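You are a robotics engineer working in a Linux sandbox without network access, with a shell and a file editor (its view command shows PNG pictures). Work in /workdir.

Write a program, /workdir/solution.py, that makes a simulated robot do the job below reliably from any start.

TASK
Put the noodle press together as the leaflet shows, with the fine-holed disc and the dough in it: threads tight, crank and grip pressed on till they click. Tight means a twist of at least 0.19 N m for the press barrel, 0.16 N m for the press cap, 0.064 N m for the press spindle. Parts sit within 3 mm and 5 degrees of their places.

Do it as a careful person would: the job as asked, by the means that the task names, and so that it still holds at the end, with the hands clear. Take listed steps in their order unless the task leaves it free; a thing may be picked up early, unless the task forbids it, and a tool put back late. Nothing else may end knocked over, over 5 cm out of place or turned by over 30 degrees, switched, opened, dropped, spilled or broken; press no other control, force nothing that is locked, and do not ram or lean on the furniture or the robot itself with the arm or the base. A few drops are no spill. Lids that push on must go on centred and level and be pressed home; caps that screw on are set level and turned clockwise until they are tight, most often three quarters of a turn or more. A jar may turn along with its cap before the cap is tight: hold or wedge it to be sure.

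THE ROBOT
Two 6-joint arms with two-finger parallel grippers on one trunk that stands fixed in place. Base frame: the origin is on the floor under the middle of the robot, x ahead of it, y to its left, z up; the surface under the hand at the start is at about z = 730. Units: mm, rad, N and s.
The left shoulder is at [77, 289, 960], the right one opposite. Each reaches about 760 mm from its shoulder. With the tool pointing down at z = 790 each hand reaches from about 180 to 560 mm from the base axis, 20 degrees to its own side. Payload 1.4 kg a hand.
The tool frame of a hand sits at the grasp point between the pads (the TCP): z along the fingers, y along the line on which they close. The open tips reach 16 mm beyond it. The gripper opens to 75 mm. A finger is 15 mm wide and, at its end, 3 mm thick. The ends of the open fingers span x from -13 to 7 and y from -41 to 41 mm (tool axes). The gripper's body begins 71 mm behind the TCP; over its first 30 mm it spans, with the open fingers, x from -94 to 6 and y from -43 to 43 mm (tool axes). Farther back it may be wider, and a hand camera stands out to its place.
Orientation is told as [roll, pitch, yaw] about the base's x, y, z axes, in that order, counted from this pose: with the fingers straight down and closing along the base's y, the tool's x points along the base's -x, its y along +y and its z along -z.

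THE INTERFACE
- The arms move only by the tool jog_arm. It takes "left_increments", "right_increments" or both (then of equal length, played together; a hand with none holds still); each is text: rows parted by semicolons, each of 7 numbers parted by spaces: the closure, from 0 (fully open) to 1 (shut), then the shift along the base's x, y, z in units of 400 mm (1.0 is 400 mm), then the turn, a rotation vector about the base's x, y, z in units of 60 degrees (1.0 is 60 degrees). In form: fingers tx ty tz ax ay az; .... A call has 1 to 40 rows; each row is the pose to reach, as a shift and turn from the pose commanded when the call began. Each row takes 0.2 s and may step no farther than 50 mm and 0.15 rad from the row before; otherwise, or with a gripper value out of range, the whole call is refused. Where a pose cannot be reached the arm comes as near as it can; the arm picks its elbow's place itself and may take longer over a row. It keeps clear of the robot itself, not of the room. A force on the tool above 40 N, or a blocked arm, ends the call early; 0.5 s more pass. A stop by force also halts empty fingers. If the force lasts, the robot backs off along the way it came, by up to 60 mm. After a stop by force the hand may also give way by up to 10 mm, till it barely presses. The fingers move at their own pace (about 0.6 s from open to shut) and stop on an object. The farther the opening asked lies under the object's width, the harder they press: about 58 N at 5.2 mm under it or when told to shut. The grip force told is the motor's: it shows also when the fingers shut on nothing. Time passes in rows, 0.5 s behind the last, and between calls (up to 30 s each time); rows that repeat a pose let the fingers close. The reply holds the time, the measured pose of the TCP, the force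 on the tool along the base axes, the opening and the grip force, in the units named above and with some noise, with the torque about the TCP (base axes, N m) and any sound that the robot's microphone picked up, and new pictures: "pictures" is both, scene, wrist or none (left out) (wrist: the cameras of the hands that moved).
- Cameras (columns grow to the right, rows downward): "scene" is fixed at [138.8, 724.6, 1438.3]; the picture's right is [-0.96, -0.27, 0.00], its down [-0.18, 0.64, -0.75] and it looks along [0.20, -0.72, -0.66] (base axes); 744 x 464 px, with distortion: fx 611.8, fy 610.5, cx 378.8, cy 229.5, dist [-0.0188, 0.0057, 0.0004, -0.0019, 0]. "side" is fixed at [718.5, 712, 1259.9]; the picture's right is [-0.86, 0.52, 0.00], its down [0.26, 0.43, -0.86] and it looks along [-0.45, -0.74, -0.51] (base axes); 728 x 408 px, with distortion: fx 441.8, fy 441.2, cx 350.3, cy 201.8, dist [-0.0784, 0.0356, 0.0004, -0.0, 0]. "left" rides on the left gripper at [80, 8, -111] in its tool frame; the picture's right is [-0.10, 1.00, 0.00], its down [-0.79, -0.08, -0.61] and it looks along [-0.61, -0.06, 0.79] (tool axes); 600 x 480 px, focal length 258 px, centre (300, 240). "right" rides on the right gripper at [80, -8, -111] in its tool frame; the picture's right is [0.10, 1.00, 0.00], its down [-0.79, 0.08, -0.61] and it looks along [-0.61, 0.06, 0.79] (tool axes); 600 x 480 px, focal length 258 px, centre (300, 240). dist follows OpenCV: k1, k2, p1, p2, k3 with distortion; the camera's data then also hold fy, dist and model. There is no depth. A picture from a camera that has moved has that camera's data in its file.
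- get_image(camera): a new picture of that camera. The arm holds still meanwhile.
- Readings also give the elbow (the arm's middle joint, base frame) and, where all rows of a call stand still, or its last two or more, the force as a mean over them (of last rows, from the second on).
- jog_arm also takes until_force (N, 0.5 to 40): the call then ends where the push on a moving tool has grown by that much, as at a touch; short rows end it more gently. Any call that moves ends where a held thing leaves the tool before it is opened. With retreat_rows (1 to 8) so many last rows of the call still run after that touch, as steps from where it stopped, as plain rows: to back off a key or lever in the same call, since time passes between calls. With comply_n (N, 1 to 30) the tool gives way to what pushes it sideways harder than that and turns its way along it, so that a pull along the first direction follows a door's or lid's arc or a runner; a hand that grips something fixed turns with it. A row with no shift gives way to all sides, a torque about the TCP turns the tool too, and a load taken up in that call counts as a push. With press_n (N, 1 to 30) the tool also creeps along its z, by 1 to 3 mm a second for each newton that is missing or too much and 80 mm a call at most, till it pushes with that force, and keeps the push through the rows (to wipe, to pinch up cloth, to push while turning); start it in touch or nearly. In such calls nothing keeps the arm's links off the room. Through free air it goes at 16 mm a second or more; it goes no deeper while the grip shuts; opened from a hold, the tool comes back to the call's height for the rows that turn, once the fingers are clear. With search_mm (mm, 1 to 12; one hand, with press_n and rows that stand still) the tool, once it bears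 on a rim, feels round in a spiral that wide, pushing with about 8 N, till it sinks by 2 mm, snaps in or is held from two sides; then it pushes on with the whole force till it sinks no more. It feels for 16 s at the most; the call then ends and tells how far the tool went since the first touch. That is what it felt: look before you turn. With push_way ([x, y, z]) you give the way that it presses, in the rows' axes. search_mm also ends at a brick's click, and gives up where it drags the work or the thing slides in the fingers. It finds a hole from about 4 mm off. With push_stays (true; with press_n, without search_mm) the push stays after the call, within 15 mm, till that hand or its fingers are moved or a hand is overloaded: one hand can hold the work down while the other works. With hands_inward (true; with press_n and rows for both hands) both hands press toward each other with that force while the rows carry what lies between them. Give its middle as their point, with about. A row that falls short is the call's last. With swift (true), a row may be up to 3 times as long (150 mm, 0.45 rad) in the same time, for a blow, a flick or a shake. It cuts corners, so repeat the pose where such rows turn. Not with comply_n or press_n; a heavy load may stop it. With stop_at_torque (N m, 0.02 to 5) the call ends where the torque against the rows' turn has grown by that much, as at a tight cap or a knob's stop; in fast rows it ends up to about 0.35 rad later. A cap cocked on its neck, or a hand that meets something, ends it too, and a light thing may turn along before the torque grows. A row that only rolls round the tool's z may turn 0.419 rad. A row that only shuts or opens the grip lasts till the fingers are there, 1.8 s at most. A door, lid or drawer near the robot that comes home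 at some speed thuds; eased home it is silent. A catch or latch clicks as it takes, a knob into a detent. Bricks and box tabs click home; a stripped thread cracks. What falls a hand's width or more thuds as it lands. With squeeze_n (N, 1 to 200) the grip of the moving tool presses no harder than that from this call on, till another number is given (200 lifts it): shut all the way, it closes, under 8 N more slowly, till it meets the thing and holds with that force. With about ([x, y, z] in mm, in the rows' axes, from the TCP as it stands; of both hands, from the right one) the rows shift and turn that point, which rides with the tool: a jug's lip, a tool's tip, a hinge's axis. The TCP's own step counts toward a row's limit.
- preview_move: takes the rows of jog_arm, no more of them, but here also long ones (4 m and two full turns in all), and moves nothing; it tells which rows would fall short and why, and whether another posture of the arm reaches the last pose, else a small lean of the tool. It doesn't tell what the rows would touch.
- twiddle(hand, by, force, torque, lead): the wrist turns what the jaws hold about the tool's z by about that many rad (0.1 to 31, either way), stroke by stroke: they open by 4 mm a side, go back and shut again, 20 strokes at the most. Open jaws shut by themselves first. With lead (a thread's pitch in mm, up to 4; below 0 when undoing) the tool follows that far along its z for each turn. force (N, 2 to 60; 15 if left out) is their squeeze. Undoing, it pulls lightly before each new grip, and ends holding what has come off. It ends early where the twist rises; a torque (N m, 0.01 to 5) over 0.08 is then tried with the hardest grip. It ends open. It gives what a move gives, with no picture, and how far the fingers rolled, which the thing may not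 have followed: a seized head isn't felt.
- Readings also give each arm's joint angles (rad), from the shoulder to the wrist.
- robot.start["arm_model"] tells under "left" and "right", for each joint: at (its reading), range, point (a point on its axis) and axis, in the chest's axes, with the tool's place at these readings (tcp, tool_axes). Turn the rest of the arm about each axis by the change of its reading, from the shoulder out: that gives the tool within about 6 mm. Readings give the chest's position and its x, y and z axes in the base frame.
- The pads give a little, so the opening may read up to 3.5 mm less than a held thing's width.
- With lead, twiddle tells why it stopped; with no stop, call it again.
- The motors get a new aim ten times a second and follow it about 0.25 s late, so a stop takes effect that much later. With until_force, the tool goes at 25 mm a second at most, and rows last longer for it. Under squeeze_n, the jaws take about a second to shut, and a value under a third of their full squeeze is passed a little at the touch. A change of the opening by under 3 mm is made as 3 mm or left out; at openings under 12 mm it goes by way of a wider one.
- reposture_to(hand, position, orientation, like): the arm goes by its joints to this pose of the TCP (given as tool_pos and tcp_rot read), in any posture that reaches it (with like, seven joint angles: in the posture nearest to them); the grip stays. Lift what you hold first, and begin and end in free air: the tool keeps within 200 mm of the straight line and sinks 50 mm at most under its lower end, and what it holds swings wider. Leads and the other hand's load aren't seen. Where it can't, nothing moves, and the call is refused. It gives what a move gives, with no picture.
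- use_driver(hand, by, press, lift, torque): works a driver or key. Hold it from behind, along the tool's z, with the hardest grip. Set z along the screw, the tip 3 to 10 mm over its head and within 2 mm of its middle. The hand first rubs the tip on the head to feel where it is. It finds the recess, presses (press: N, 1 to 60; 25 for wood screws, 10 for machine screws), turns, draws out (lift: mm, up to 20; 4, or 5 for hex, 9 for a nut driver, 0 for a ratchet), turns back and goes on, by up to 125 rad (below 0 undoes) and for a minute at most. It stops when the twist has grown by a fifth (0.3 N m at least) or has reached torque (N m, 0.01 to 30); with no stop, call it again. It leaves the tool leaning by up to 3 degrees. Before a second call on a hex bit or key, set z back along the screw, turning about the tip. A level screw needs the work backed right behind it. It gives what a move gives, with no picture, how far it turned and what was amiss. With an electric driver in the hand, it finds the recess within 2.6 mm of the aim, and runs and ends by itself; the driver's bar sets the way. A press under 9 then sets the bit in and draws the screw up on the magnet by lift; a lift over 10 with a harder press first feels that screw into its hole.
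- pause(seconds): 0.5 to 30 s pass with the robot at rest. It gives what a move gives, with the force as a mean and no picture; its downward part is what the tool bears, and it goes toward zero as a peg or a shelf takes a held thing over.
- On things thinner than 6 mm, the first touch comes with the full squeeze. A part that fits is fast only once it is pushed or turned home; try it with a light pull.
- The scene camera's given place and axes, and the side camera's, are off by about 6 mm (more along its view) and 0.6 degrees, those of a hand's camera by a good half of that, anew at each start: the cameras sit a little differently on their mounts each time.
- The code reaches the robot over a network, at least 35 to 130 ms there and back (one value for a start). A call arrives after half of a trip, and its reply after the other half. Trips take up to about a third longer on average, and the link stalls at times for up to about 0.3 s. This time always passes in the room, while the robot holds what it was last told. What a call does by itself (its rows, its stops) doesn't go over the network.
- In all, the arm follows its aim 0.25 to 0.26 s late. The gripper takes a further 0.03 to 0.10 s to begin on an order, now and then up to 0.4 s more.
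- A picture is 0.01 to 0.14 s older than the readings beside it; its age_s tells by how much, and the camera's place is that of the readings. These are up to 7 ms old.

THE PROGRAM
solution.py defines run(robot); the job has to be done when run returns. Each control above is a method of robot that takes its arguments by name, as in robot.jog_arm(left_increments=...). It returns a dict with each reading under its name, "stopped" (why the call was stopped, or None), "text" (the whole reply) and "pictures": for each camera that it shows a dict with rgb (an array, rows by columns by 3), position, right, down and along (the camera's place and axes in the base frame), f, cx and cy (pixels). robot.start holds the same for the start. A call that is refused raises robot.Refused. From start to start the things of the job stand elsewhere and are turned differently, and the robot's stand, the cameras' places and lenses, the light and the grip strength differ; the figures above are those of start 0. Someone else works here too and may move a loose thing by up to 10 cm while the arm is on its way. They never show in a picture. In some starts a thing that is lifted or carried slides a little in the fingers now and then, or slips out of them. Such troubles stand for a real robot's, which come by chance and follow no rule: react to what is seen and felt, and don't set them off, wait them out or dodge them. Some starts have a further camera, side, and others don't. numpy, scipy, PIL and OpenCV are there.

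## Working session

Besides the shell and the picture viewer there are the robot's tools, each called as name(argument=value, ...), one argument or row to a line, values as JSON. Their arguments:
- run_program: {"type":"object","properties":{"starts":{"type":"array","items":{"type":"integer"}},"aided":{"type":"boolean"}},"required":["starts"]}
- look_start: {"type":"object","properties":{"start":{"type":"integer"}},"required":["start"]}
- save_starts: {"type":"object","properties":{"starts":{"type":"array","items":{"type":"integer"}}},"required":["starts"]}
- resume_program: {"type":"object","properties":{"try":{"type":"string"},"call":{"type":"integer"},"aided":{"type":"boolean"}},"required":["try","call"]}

Start 0 reads:
t: 0.0
left_tool_pos: [317.3, 101.1, 963.0]
left_tcp_rot: [-0.018, -0.004, -0.007]
left_ft_force: [0.6, -0.2, -1.0]
left_wrist_torque: [-0.01, -0.02, 0.0]
left_grip_width: 75.0
left_gripper_force: 0.1
left_joint angles: [0.578, 0.332, 0.0, 1.503, 1.295, 1.559, 0.572]
left_elbow: [149.0, 242.1, 1210.1]
right_tool_pos: [305.8, -135.9, 962.5]
right_tcp_rot: [0.016, -0.009, 0.0]
right_ft_force: [0.3, -0.3, -0.2]
right_wrist_torque: [0.06, 0.0, 0.01]
right_grip_width: 75.0
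right_gripper_force: 0.1
right_joint angles: [0.51, 0.218, 0.0, 1.651, 1.257, 1.562, 0.51]
right_elbow: [127.0, -262.0, 1218.1]
chest position: [0.0, 0.1, 959.9]
chest axes: [[1.0, -0.0002, 0.0], [0.0002, 1.0, 0.0], [0.0, 0.0, 1.0]]
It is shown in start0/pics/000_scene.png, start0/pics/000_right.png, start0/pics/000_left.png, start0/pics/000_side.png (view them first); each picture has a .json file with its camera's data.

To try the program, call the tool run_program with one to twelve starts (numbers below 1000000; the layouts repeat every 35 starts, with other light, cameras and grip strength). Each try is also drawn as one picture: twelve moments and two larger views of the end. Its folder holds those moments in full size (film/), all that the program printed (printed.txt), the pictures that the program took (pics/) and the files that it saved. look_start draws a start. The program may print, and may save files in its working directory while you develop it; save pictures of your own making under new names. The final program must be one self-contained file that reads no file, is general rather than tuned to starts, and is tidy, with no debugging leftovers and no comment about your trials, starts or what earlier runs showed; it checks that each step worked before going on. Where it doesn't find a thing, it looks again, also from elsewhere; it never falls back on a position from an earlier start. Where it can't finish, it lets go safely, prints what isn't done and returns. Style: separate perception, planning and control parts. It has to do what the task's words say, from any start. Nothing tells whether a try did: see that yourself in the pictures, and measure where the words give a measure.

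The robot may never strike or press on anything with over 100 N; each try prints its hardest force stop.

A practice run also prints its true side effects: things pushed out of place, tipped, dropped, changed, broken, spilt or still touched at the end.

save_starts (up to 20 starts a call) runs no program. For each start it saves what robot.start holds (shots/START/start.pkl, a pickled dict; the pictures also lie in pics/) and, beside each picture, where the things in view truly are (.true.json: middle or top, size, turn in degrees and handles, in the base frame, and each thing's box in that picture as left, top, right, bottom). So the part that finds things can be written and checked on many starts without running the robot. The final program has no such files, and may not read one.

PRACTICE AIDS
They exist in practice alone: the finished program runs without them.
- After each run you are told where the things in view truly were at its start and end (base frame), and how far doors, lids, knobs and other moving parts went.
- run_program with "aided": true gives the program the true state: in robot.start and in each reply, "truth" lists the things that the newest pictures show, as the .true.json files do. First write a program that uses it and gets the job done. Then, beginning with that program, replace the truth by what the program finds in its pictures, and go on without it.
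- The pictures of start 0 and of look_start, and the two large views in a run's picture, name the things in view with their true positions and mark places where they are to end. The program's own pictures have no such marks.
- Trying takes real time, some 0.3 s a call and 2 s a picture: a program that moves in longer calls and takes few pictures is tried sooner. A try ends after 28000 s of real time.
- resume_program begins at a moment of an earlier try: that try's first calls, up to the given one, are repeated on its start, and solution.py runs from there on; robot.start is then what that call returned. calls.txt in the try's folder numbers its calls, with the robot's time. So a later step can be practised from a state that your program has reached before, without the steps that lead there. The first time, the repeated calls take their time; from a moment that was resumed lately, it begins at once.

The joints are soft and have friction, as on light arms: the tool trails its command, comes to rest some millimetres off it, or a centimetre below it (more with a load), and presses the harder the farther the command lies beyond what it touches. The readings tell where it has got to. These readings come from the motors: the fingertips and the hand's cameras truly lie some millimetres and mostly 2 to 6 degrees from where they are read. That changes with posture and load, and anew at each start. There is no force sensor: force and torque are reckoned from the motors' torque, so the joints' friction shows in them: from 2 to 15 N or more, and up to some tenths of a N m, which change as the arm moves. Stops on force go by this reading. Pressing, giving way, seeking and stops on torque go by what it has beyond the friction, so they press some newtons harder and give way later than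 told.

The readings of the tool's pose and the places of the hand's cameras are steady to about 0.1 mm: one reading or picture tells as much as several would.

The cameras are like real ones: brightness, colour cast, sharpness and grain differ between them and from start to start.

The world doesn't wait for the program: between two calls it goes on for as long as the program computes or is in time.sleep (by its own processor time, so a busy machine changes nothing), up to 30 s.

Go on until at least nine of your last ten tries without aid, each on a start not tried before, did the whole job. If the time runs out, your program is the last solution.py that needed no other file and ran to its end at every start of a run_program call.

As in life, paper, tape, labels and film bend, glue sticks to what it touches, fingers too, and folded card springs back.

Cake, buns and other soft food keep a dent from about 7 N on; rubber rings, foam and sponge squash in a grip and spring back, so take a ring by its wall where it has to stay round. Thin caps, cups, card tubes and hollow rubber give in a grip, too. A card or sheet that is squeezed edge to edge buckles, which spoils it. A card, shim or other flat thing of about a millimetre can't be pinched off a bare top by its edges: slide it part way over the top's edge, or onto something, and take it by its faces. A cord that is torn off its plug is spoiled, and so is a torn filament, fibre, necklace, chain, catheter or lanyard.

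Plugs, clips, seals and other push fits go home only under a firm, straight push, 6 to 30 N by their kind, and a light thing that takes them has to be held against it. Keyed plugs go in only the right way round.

```bash
cd /workdir; ls -laR . | head -50; nproc; free -g; python3 -c "import numpy, scipy, cv2, PIL; print(numpy.__version__, scipy.__version__, cv2.__version__, PIL.__version__)"; python3 --version
```

```text
.:
total 16
drwxr-xr-x  4 agent agent 4096 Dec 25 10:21 .
drwxr-xr-x 22 root  root  4096 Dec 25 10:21 ..
drwxr-xr-x  2 agent agent 4096 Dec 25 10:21 pics
drwxr-xr-x  3 agent agent 4096 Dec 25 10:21 start0

./pics:
total 8
drwxr-xr-x 2 agent agent 4096 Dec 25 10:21 .
drwxr-xr-x 4 agent agent 4096 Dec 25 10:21 ..

./start0:
total 12
drwxr-xr-x 3 agent agent 4096 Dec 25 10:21 .
drwxr-xr-x 4 agent agent 4096 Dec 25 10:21 ..
drwxr-xr-x 2 agent agent 4096 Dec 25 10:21 pics

./start0/pics:
total 1744
drwxr-xr-x 2 agent agent   4096 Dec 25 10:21 .
drwxr-xr-x 3 agent agent   4096 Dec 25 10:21 ..
-rw-r--r-- 1 agent agent    196 Jan  1  1970 000_left.json
-rw-r--r-- 1 agent agent 366964 Jan  1  1970 000_left.png
-rw-r--r-- 1 agent agent    197 Jan  1  1970 000_right.json
-rw-r--r-- 1 agent agent 359609 Jan  1  1970 000_right.png
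-rw-r--r-- 1 agent agent    276 Jan  1  1970 000_scene.json
-rw-r--r-- 1 agent agent 577832 Jan  1  1970 000_scene.png
-rw-r--r-- 1 agent agent    272 Jan  1  1970 000_side.json
-rw-r--r-- 1 agent agent 449709 Jan  1  1970 000_side.png
2
               total        used        free      shared  buff/cache   available
Mem:               3           0           3           0           0           3
Swap:              0           0           0
2.3.5 1.16.1 4.12.0 12.3.0
Python 3.13.15
```

View /workdir/start0/pics/000_scene.png

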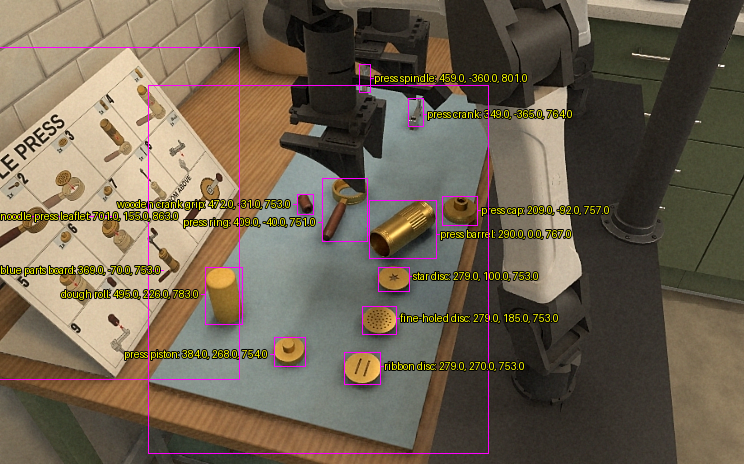

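View /workdir/start0/pics/000_right.png

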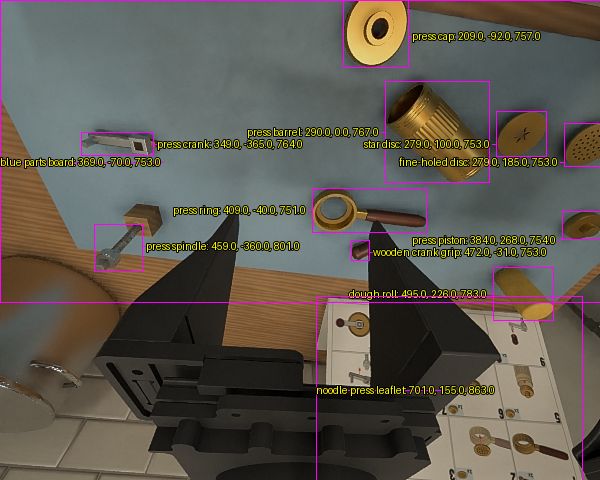

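View /workdir/start0/pics/000_left.png

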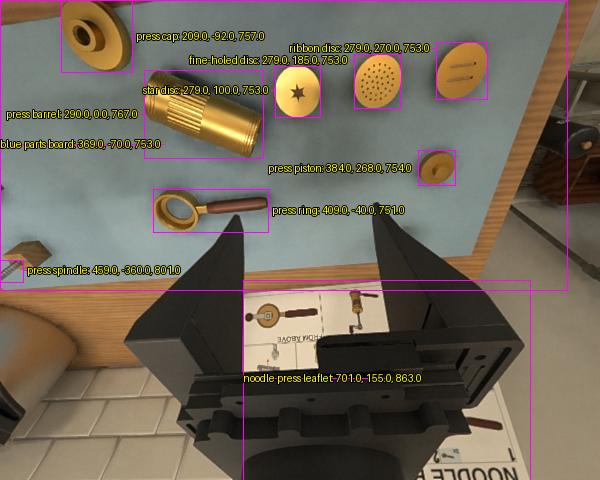

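View /workdir/start0/pics/000_side.png

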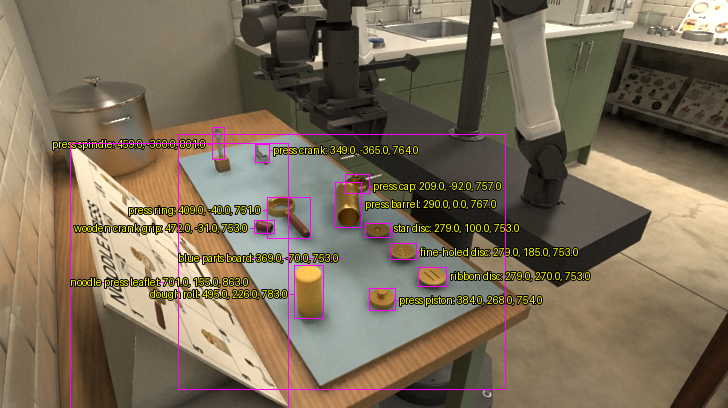

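save_starts(
  starts=[0,1,2,3,4,5,6,7,8,9,10,11,12,13,14,15,16,17,18,19],
)

```text
shots/0: start.pkl, pics/000_scene.true.json, pics/000_right.true.json, pics/000_left.true.json, pics/000_side.true.json
shots/1: start.pkl, pics/000_scene.true.json, pics/000_right.true.json, pics/000_left.true.json, pics/000_side.true.json
shots/2: start.pkl, pics/000_scene.true.json, pics/000_right.true.json, pics/000_left.true.json, pics/000_side.true.json
shots/3: start.pkl, pics/000_scene.true.json, pics/000_right.true.json, pics/000_left.true.json, pics/000_side.true.json
shots/4: start.pkl, pics/000_scene.true.json, pics/000_right.true.json, pics/000_left.true.json, pics/000_side.true.json
shots/5: start.pkl, pics/000_scene.true.json, pics/000_right.true.json, pics/000_left.true.json, pics/000_side.true.json
shots/6: start.pkl, pics/000_scene.true.json, pics/000_right.true.json, pics/000_left.true.json, pics/000_side.true.json
shots/7: start.pkl, pics/000_scene.true.json, pics/000_right.true.json, pics/000_left.true.json, pics/000_side.true.json
shots/8: start.pkl, pics/000_scene.true.json, pics/000_right.true.json, pics/000_left.true.json, pics/000_side.true.json
shots/9: start.pkl, pics/000_scene.true.json, pics/000_right.true.json, pics/000_left.true.json, pics/000_side.true.json
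shots/10: start.pkl, pics/000_scene.true.json, pics/000_right.true.json, pics/000_left.true.json, pics/000_side.true.json
shots/11: start.pkl, pics/000_scene.true.json, pics/000_right.true.json, pics/000_left.true.json, pics/000_side.true.json
shots/12: start.pkl, pics/000_scene.true.json, pics/000_right.true.json, pics/000_left.true.json, pics/000_side.true.json
shots/13: start.pkl, pics/000_scene.true.json, pics/000_right.true.json, pics/000_left.true.json, pics/000_side.true.json
shots/14: start.pkl, pics/000_scene.true.json, pics/000_right.true.json, pics/000_left.true.json, pics/000_side.true.json
shots/15: start.pkl, pics/000_scene.true.json, pics/000_right.true.json, pics/000_left.true.json, pics/000_side.true.json
shots/16: start.pkl, pics/000_scene.true.json, pics/000_right.true.json, pics/000_left.true.json, pics/000_side.true.json
shots/17: start.pkl, pics/000_scene.true.json, pics/000_right.true.json, pics/000_left.true.json, pics/000_side.true.json
shots/18: start.pkl, pics/000_scene.true.json, pics/000_right.true.json, pics/000_left.true.json, pics/000_side.true.json
shots/19: start.pkl, pics/000_scene.true.json, pics/000_right.true.json, pics/000_left.true.json, pics/000_side.true.json
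```

```bash
cd /workdir; cat start0/pics/*.json; ls -R shots | head -40
```

```text
{"position": [236.9, 111.1, 1073.5], "right": [0.103, 0.9946, -0.0166], "down": [0.7853, -0.0711, 0.615], "along": [0.6105, -0.0764, -0.7884], "f": 257.9, "cx": 300.0, "cy": 240.0, "age_s": 0.038}{"position": [224.8, -146.0, 1072.6], "right": [-0.0977, 0.9952, 0.0144], "down": [0.7818, 0.0678, 0.6198], "along": [0.6159, 0.0718, -0.7846], "f": 257.9, "cx": 300.0, "cy": 240.0, "age_s": 0.023}{"position": [138.8, 724.6, 1438.3], "right": [-0.9638, -0.2666, 0.0], "down": [-0.1768, 0.6391, -0.7485], "along": [0.1996, -0.7214, -0.6632], "f": 611.8, "cx": 378.8, "cy": 229.5, "fy": 610.5, "dist": [-0.0188, 0.0057, 0.0004, -0.0019, 0], "model": "radial", "age_s": 0.051}{"position": [718.5, 712.0, 1259.9], "right": [-0.8557, 0.5174, 0.0], "down": [0.2615, 0.4324, -0.8629], "along": [-0.4465, -0.7384, -0.5053], "f": 441.8, "cx": 350.3, "cy": 201.8, "fy": 441.2, "dist": [-0.0784, 0.0356, 0.0004, -0.0, 0], "model": "radial", "age_s": 0.016}shots:
0
1
10
11
12
13
14
15
16
17
18
19
2
3
4
5
6
7
8
9

shots/0:
pics
start.pkl

shots/0/pics:
000_left.json
000_left.png
000_left.true.json
000_right.json
000_right.png
000_right.true.json
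000_scene.json
000_scene.png
000_scene.true.json
000_side.json
000_side.png
000_side.true.json
```

```bash
cd /workdir; python3 -c "
import json,pickle
for c in ['scene']:
    d=json.load(open('shots/0/pics/000_%s.true.json'%c))
    for t in (d if isinstance(d,list) else d.items()): print(t)
s=pickle.load(open('shots/0/start.pkl','rb'))
for k,v in s.items():
    if k!='pictures': print(k,':',v)
for k,v in s['pictures'].items(): print(k,{a:(b if a!='rgb' else b.shape) for a,b in v.items()})
"
```

```text
('time_s', 0.0)
('things', [{'name': 'fine-holed disc', 'centre': [279.0, 185.0, 753.0], 'size': [49.0, 49.0, 2.0], 'yaw': -90.0, 'tilt': 0, 'foot_top_z': [752.0, 754.0], 'box': [362, 306, 396, 334]}, {'name': 'dough roll', 'centre': [495.0, 226.0, 783.0], 'size': [41.0, 41.0, 82.0], 'yaw': -161.0, 'tilt': 0, 'foot_top_z': [742.0, 824.0], 'box': [205, 267, 242, 324]}, {'name': 'press piston', 'centre': [384.0, 268.0, 754.0], 'size': [43.0, 43.0, 24.0], 'yaw': 86.0, 'tilt': 0, 'foot_top_z': [742.0, 766.0], 'box': [274, 337, 305, 366]}, {'name': 'press barrel', 'centre': [290.0, 0.0, 767.0], 'size': [50.0, 50.0, 110.0], 'yaw': 54.0, 'tilt': 90, 'foot_top_z': [742.0, 792.0], 'box': [369, 200, 436, 258]}, {'name': 'press cap', 'centre': [209.0, -92.0, 757.0], 'size': [58.0, 58.0, 30.0], 'yaw': 25.0, 'tilt': 0, 'foot_top_z': [742.0, 772.0], 'box': [442, 196, 477, 225]}, {'name': 'press spindle', 'centre': [459.0, -360.0, 801.0], 'size': [22.0, 22.0, 119.0], 'yaw': -90.0, 'tilt': 0, 'foot_top_z': [742.0, 861.0], 'box': [359, 64, 370, 92]}, {'name': 'press crank', 'centre': [349.0, -365.0, 764.0], 'size': [69.0, 19.0, 28.0], 'yaw': -90.0, 'tilt': 0, 'foot_top_z': [750.0, 778.0], 'box': [408, 98, 423, 126]}, {'name': 'wooden crank grip', 'centre': [472.0, -31.0, 753.0], 'size':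 [23.0, 23.0, 35.0], 'yaw': 129.0, 'tilt': 88, 'foot_top_z': [741.0, 765.0], 'box': [297, 194, 313, 214]}, {'name': 'star disc', 'centre': [279.0, 100.0, 753.0], 'size': [49.0, 49.0, 2.0], 'yaw': -90.0, 'tilt': 0, 'foot_top_z': [752.0, 754.0], 'box': [378, 267, 409, 291]}, {'name': 'blue parts board', 'centre': [369.0, -70.0, 753.0], 'size': [860.0, 360.0, 47.0], 'yaw': -90.0, 'tilt': 0, 'foot_top_z': [730.0, 777.0], 'box': [148, 85, 488, 453]}, {'name': 'press ring', 'centre': [409.0, -40.0, 751.0], 'size': [162.0, 62.0, 19.0], 'yaw': -90.0, 'tilt': 0, 'foot_top_z': [742.0, 761.0], 'box': [322, 178, 367, 241]}, {'name': 'ribbon disc', 'centre': [279.0, 270.0, 753.0], 'size': [49.0, 48.0, 2.0], 'yaw': -90.0, 'tilt': 0, 'foot_top_z': [752.0, 754.0], 'box': [344, 352, 380, 384]}, {'name': 'noodle press leaflet', 'centre': [701.0, 155.0, 863.0], 'size': [420.0, 193.0, 265.0], 'yaw': -88.0, 'tilt': 0, 'foot_top_z': [730.0, 995.0], 'box': [-4, 47, 239, 379]}])
stopped : None
text : t: 0.0
left_tool_pos: [317.3, 101.1, 963.0]
left_tcp_rot: [-0.018, -0.004, -0.007]
left_ft_force: [0.6, -0.2, -1.0]
left_wrist_torque: [-0.01, -0.02, 0.0]
left_grip_width: 75.0
left_gripper_force: 0.1
left_joint angles: [0.578, 0.332, 0.0, 1.503, 1.295, 1.559, 0.572]
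left_elbow: [149.0, 242.1, 1210.1]
right_tool_pos: [305.8, -135.9, 962.5]
right_tcp_rot: [0.016, -0.009, 0.0]
right_ft_force: [0.3, -0.3, -0.2]
right_wrist_torque: [0.06, 0.0, 0.01]
right_grip_width: 75.0
right_gripper_force: 0.1
right_joint angles: [0.51, 0.218, 0.0, 1.651, 1.257, 1.562, 0.51]
right_elbow: [127.0, -262.0, 1218.1]
chest position: [0.0, 0.1, 959.9]
chest axes: [[1.0, -0.0002, 0.0], [0.0002, 1.0, 0.0], [0.0, 0.0, 1.0]]
t : 0.0
left_tool_pos : [317.3, 101.1, 963.0]
left_tcp_rot : [-0.018, -0.004, -0.007]
left_ft_force : [0.6, -0.2, -1.0]
left_wrist_torque : [-0.01, -0.02, 0.0]
left_grip_width : 75.0
left_gripper_force : 0.1
left_joint angles : [0.578, 0.332, 0.0, 1.503, 1.295, 1.559, 0.572]
left_elbow : [149.0, 242.1, 1210.1]
right_tool_pos : [305.8, -135.9, 962.5]
right_tcp_rot : [0.016, -0.009, 0.0]
right_ft_force : [0.3, -0.3, -0.2]
right_wrist_torque : [0.06, 0.0, 0.01]
right_grip_width : 75.0
right_gripper_force : 0.1
right_joint angles : [0.51, 0.218, 0.0, 1.651, 1.257, 1.562, 0.51]
right_elbow : [127.0, -262.0, 1218.1]
chest position : [0.0, 0.1, 959.9]
chest axes : [[1.0, -0.0002, 0.0], [0.0002, 1.0, 0.0], [0.0, 0.0, 1.0]]
arm_model : {'left': {'at': [0.5784, 0.33249, 0.0, 1.50238, 1.29538, 1.5584, 0.57247], 'range': [[-2.58309, 3.01942], [-1.53589, 2.05949], [0.0, 0.0], [0.03491, 3.05433], [-1.53589, 1.53589], [0.03491, 3.10669], [-2.05949, 2.05949]], 'point': [[60.0, 300.0, -40.9], [76.7, 289.0, 0.0], [76.7, 289.0, 0.0], [148.9, 241.9, 249.5], [360.0, 104.1, 243.5], [393.8, 82.0, 170.0], [360.8, 103.0, 134.2]], 'axis': [[0.0, 0.0, -1.0], [0.5467, 0.8373, 0.0], [0.0, 0.0, 0.0], [0.5467, 0.8373, 0.0], [0.5467, 0.8373, 0.0], [0.8372, -0.5467, 0.0114], [-0.0027, 0.0167, 0.9999]], 'slides': [False, False, False, False, False, False, False], 'tcp': [317.2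, 101.1, 3.1], 'tool_axes': [[-1.0, 0.0061, -0.0028], [0.0061, 0.9998, -0.0167], [0.0027, -0.0167, -0.9999]]}, 'right': {'at': [0.50999, 0.21886, 0.0, 1.65021, 1.25664, 1.5619, 0.51016], 'range': [[-2.58309, 3.01942], [-1.53589, 2.05949], [0.0, 0.0], [0.03491, 3.05433], [-1.53589, 1.53589], [0.03491, 3.10669], [-2.05949, 2.05949]], 'point': [[60.0, -300.0, -40.9], [77.4, -290.2, 0.0], [77.4, -290.2, 0.0], [127.5, -262.2, 257.7], [347.3, -139.3, 243.0], [382.8, -119.5, 169.7], [348.6, -138.2, 133.8]], 'axis': [[0.0, 0.0, 1.0], [-0.4881, 0.8728, 0.0], [0.0, 0.0, 0.0], [-0.4881, 0.8728, 0.0], [-0.4881, 0.8728, 0.0], [-0.8727, -0.488, -0.0158], [0.0095, 0.0155, -0.9998]], 'slides': [False, False, False, False, False, False, False], 'tcp': [305.9, -136.2, 2.4], 'tool_axes': [[-1.0, 0.0002, -0.0095], [0.0001, 0.9999, 0.0155], [0.0095, 0.0155, -0.9998]]}}
scene {'position': array([ 138.8,  724.6, 1438.3]), 'right': array([-0.9638, -0.2666,  0.    ]), 'down': array([-0.1768,  0.6391, -0.7485]), 'along': array([ 0.1996, -0.7214, -0.6632]), 'f': 611.8, 'cx': 378.8, 'cy': 229.5, 'fy': 610.5, 'dist': array([-0.0188,  0.0057,  0.0004, -0.0019,  0.    ]), 'model': 'radial', 'age_s': 0.051, 'rgb': (464, 744, 3)}
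right {'position': array([ 224.8, -146. , 1072.6]), 'right': array([-0.0977,  0.9952,  0.0144]), 'down': array([0.7818, 0.0678, 0.6198]), 'along': array([ 0.6159,  0.0718, -0.7846]), 'f': 257.9, 'cx': 300.0, 'cy': 240.0, 'age_s': 0.023, 'rgb': (480, 600, 3)}
left {'position': array([ 236.9,  111.1, 1073.5]), 'right': array([ 0.103 ,  0.9946, -0.0166]), 'down': array([ 0.7853, -0.0711,  0.615 ]), 'along': array([ 0.6105, -0.0764, -0.7884]), 'f': 257.9, 'cx': 300.0, 'cy': 240.0, 'age_s': 0.038, 'rgb': (480, 600, 3)}
side {'position': array([ 718.5,  712. , 1259.9]), 'right': array([-0.8557,  0.5174,  0.    ]), 'down': array([ 0.2615,  0.4324, -0.8629]), 'along': array([-0.4465, -0.7384, -0.5053]), 'f': 441.8, 'cx': 350.3, 'cy': 201.8, 'fy': 441.2, 'dist': array([-0.0784,  0.0356,  0.0004, -0.    ,  0.    ]), 'model': 'radial', 'age_s': 0.016, 'rgb': (408, 728, 3)}
```

save_starts(
  starts=[20,21,22,23,24,25,26,27,28,29,30,31,32,33,34],
)

```text
shots/20: start.pkl, pics/000_scene.true.json, pics/000_right.true.json, pics/000_left.true.json, pics/000_side.true.json
shots/21: start.pkl, pics/000_scene.true.json, pics/000_right.true.json, pics/000_left.true.json, pics/000_side.true.json
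shots/22: start.pkl, pics/000_scene.true.json, pics/000_right.true.json, pics/000_left.true.json, pics/000_side.true.json
shots/23: start.pkl, pics/000_scene.true.json, pics/000_right.true.json, pics/000_left.true.json, pics/000_side.true.json
shots/24: start.pkl, pics/000_scene.true.json, pics/000_right.true.json, pics/000_left.true.json, pics/000_side.true.json
shots/25: start.pkl, pics/000_scene.true.json, pics/000_right.true.json, pics/000_left.true.json, pics/000_side.true.json
shots/26: start.pkl, pics/000_scene.true.json, pics/000_right.true.json, pics/000_left.true.json, pics/000_side.true.json
shots/27: start.pkl, pics/000_scene.true.json, pics/000_right.true.json, pics/000_left.true.json, pics/000_side.true.json
shots/28: start.pkl, pics/000_scene.true.json, pics/000_right.true.json, pics/000_left.true.json, pics/000_side.true.json
shots/29: start.pkl, pics/000_scene.true.json, pics/000_right.true.json, pics/000_left.true.json, pics/000_side.true.json
shots/30: start.pkl, pics/000_scene.true.json, pics/000_right.true.json, pics/000_left.true.json, pics/000_side.true.json
shots/31: start.pkl, pics/000_scene.true.json, pics/000_right.true.json, pics/000_left.true.json, pics/000_side.true.json
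shots/32: start.pkl, pics/000_scene.true.json, pics/000_right.true.json, pics/000_left.true.json, pics/000_side.true.json
shots/33: start.pkl, pics/000_scene.true.json, pics/000_right.true.json, pics/000_left.true.json, pics/000_side.true.json
shots/34: start.pkl, pics/000_scene.true.json, pics/000_right.true.json, pics/000_left.true.json, pics/000_side.true.json
```

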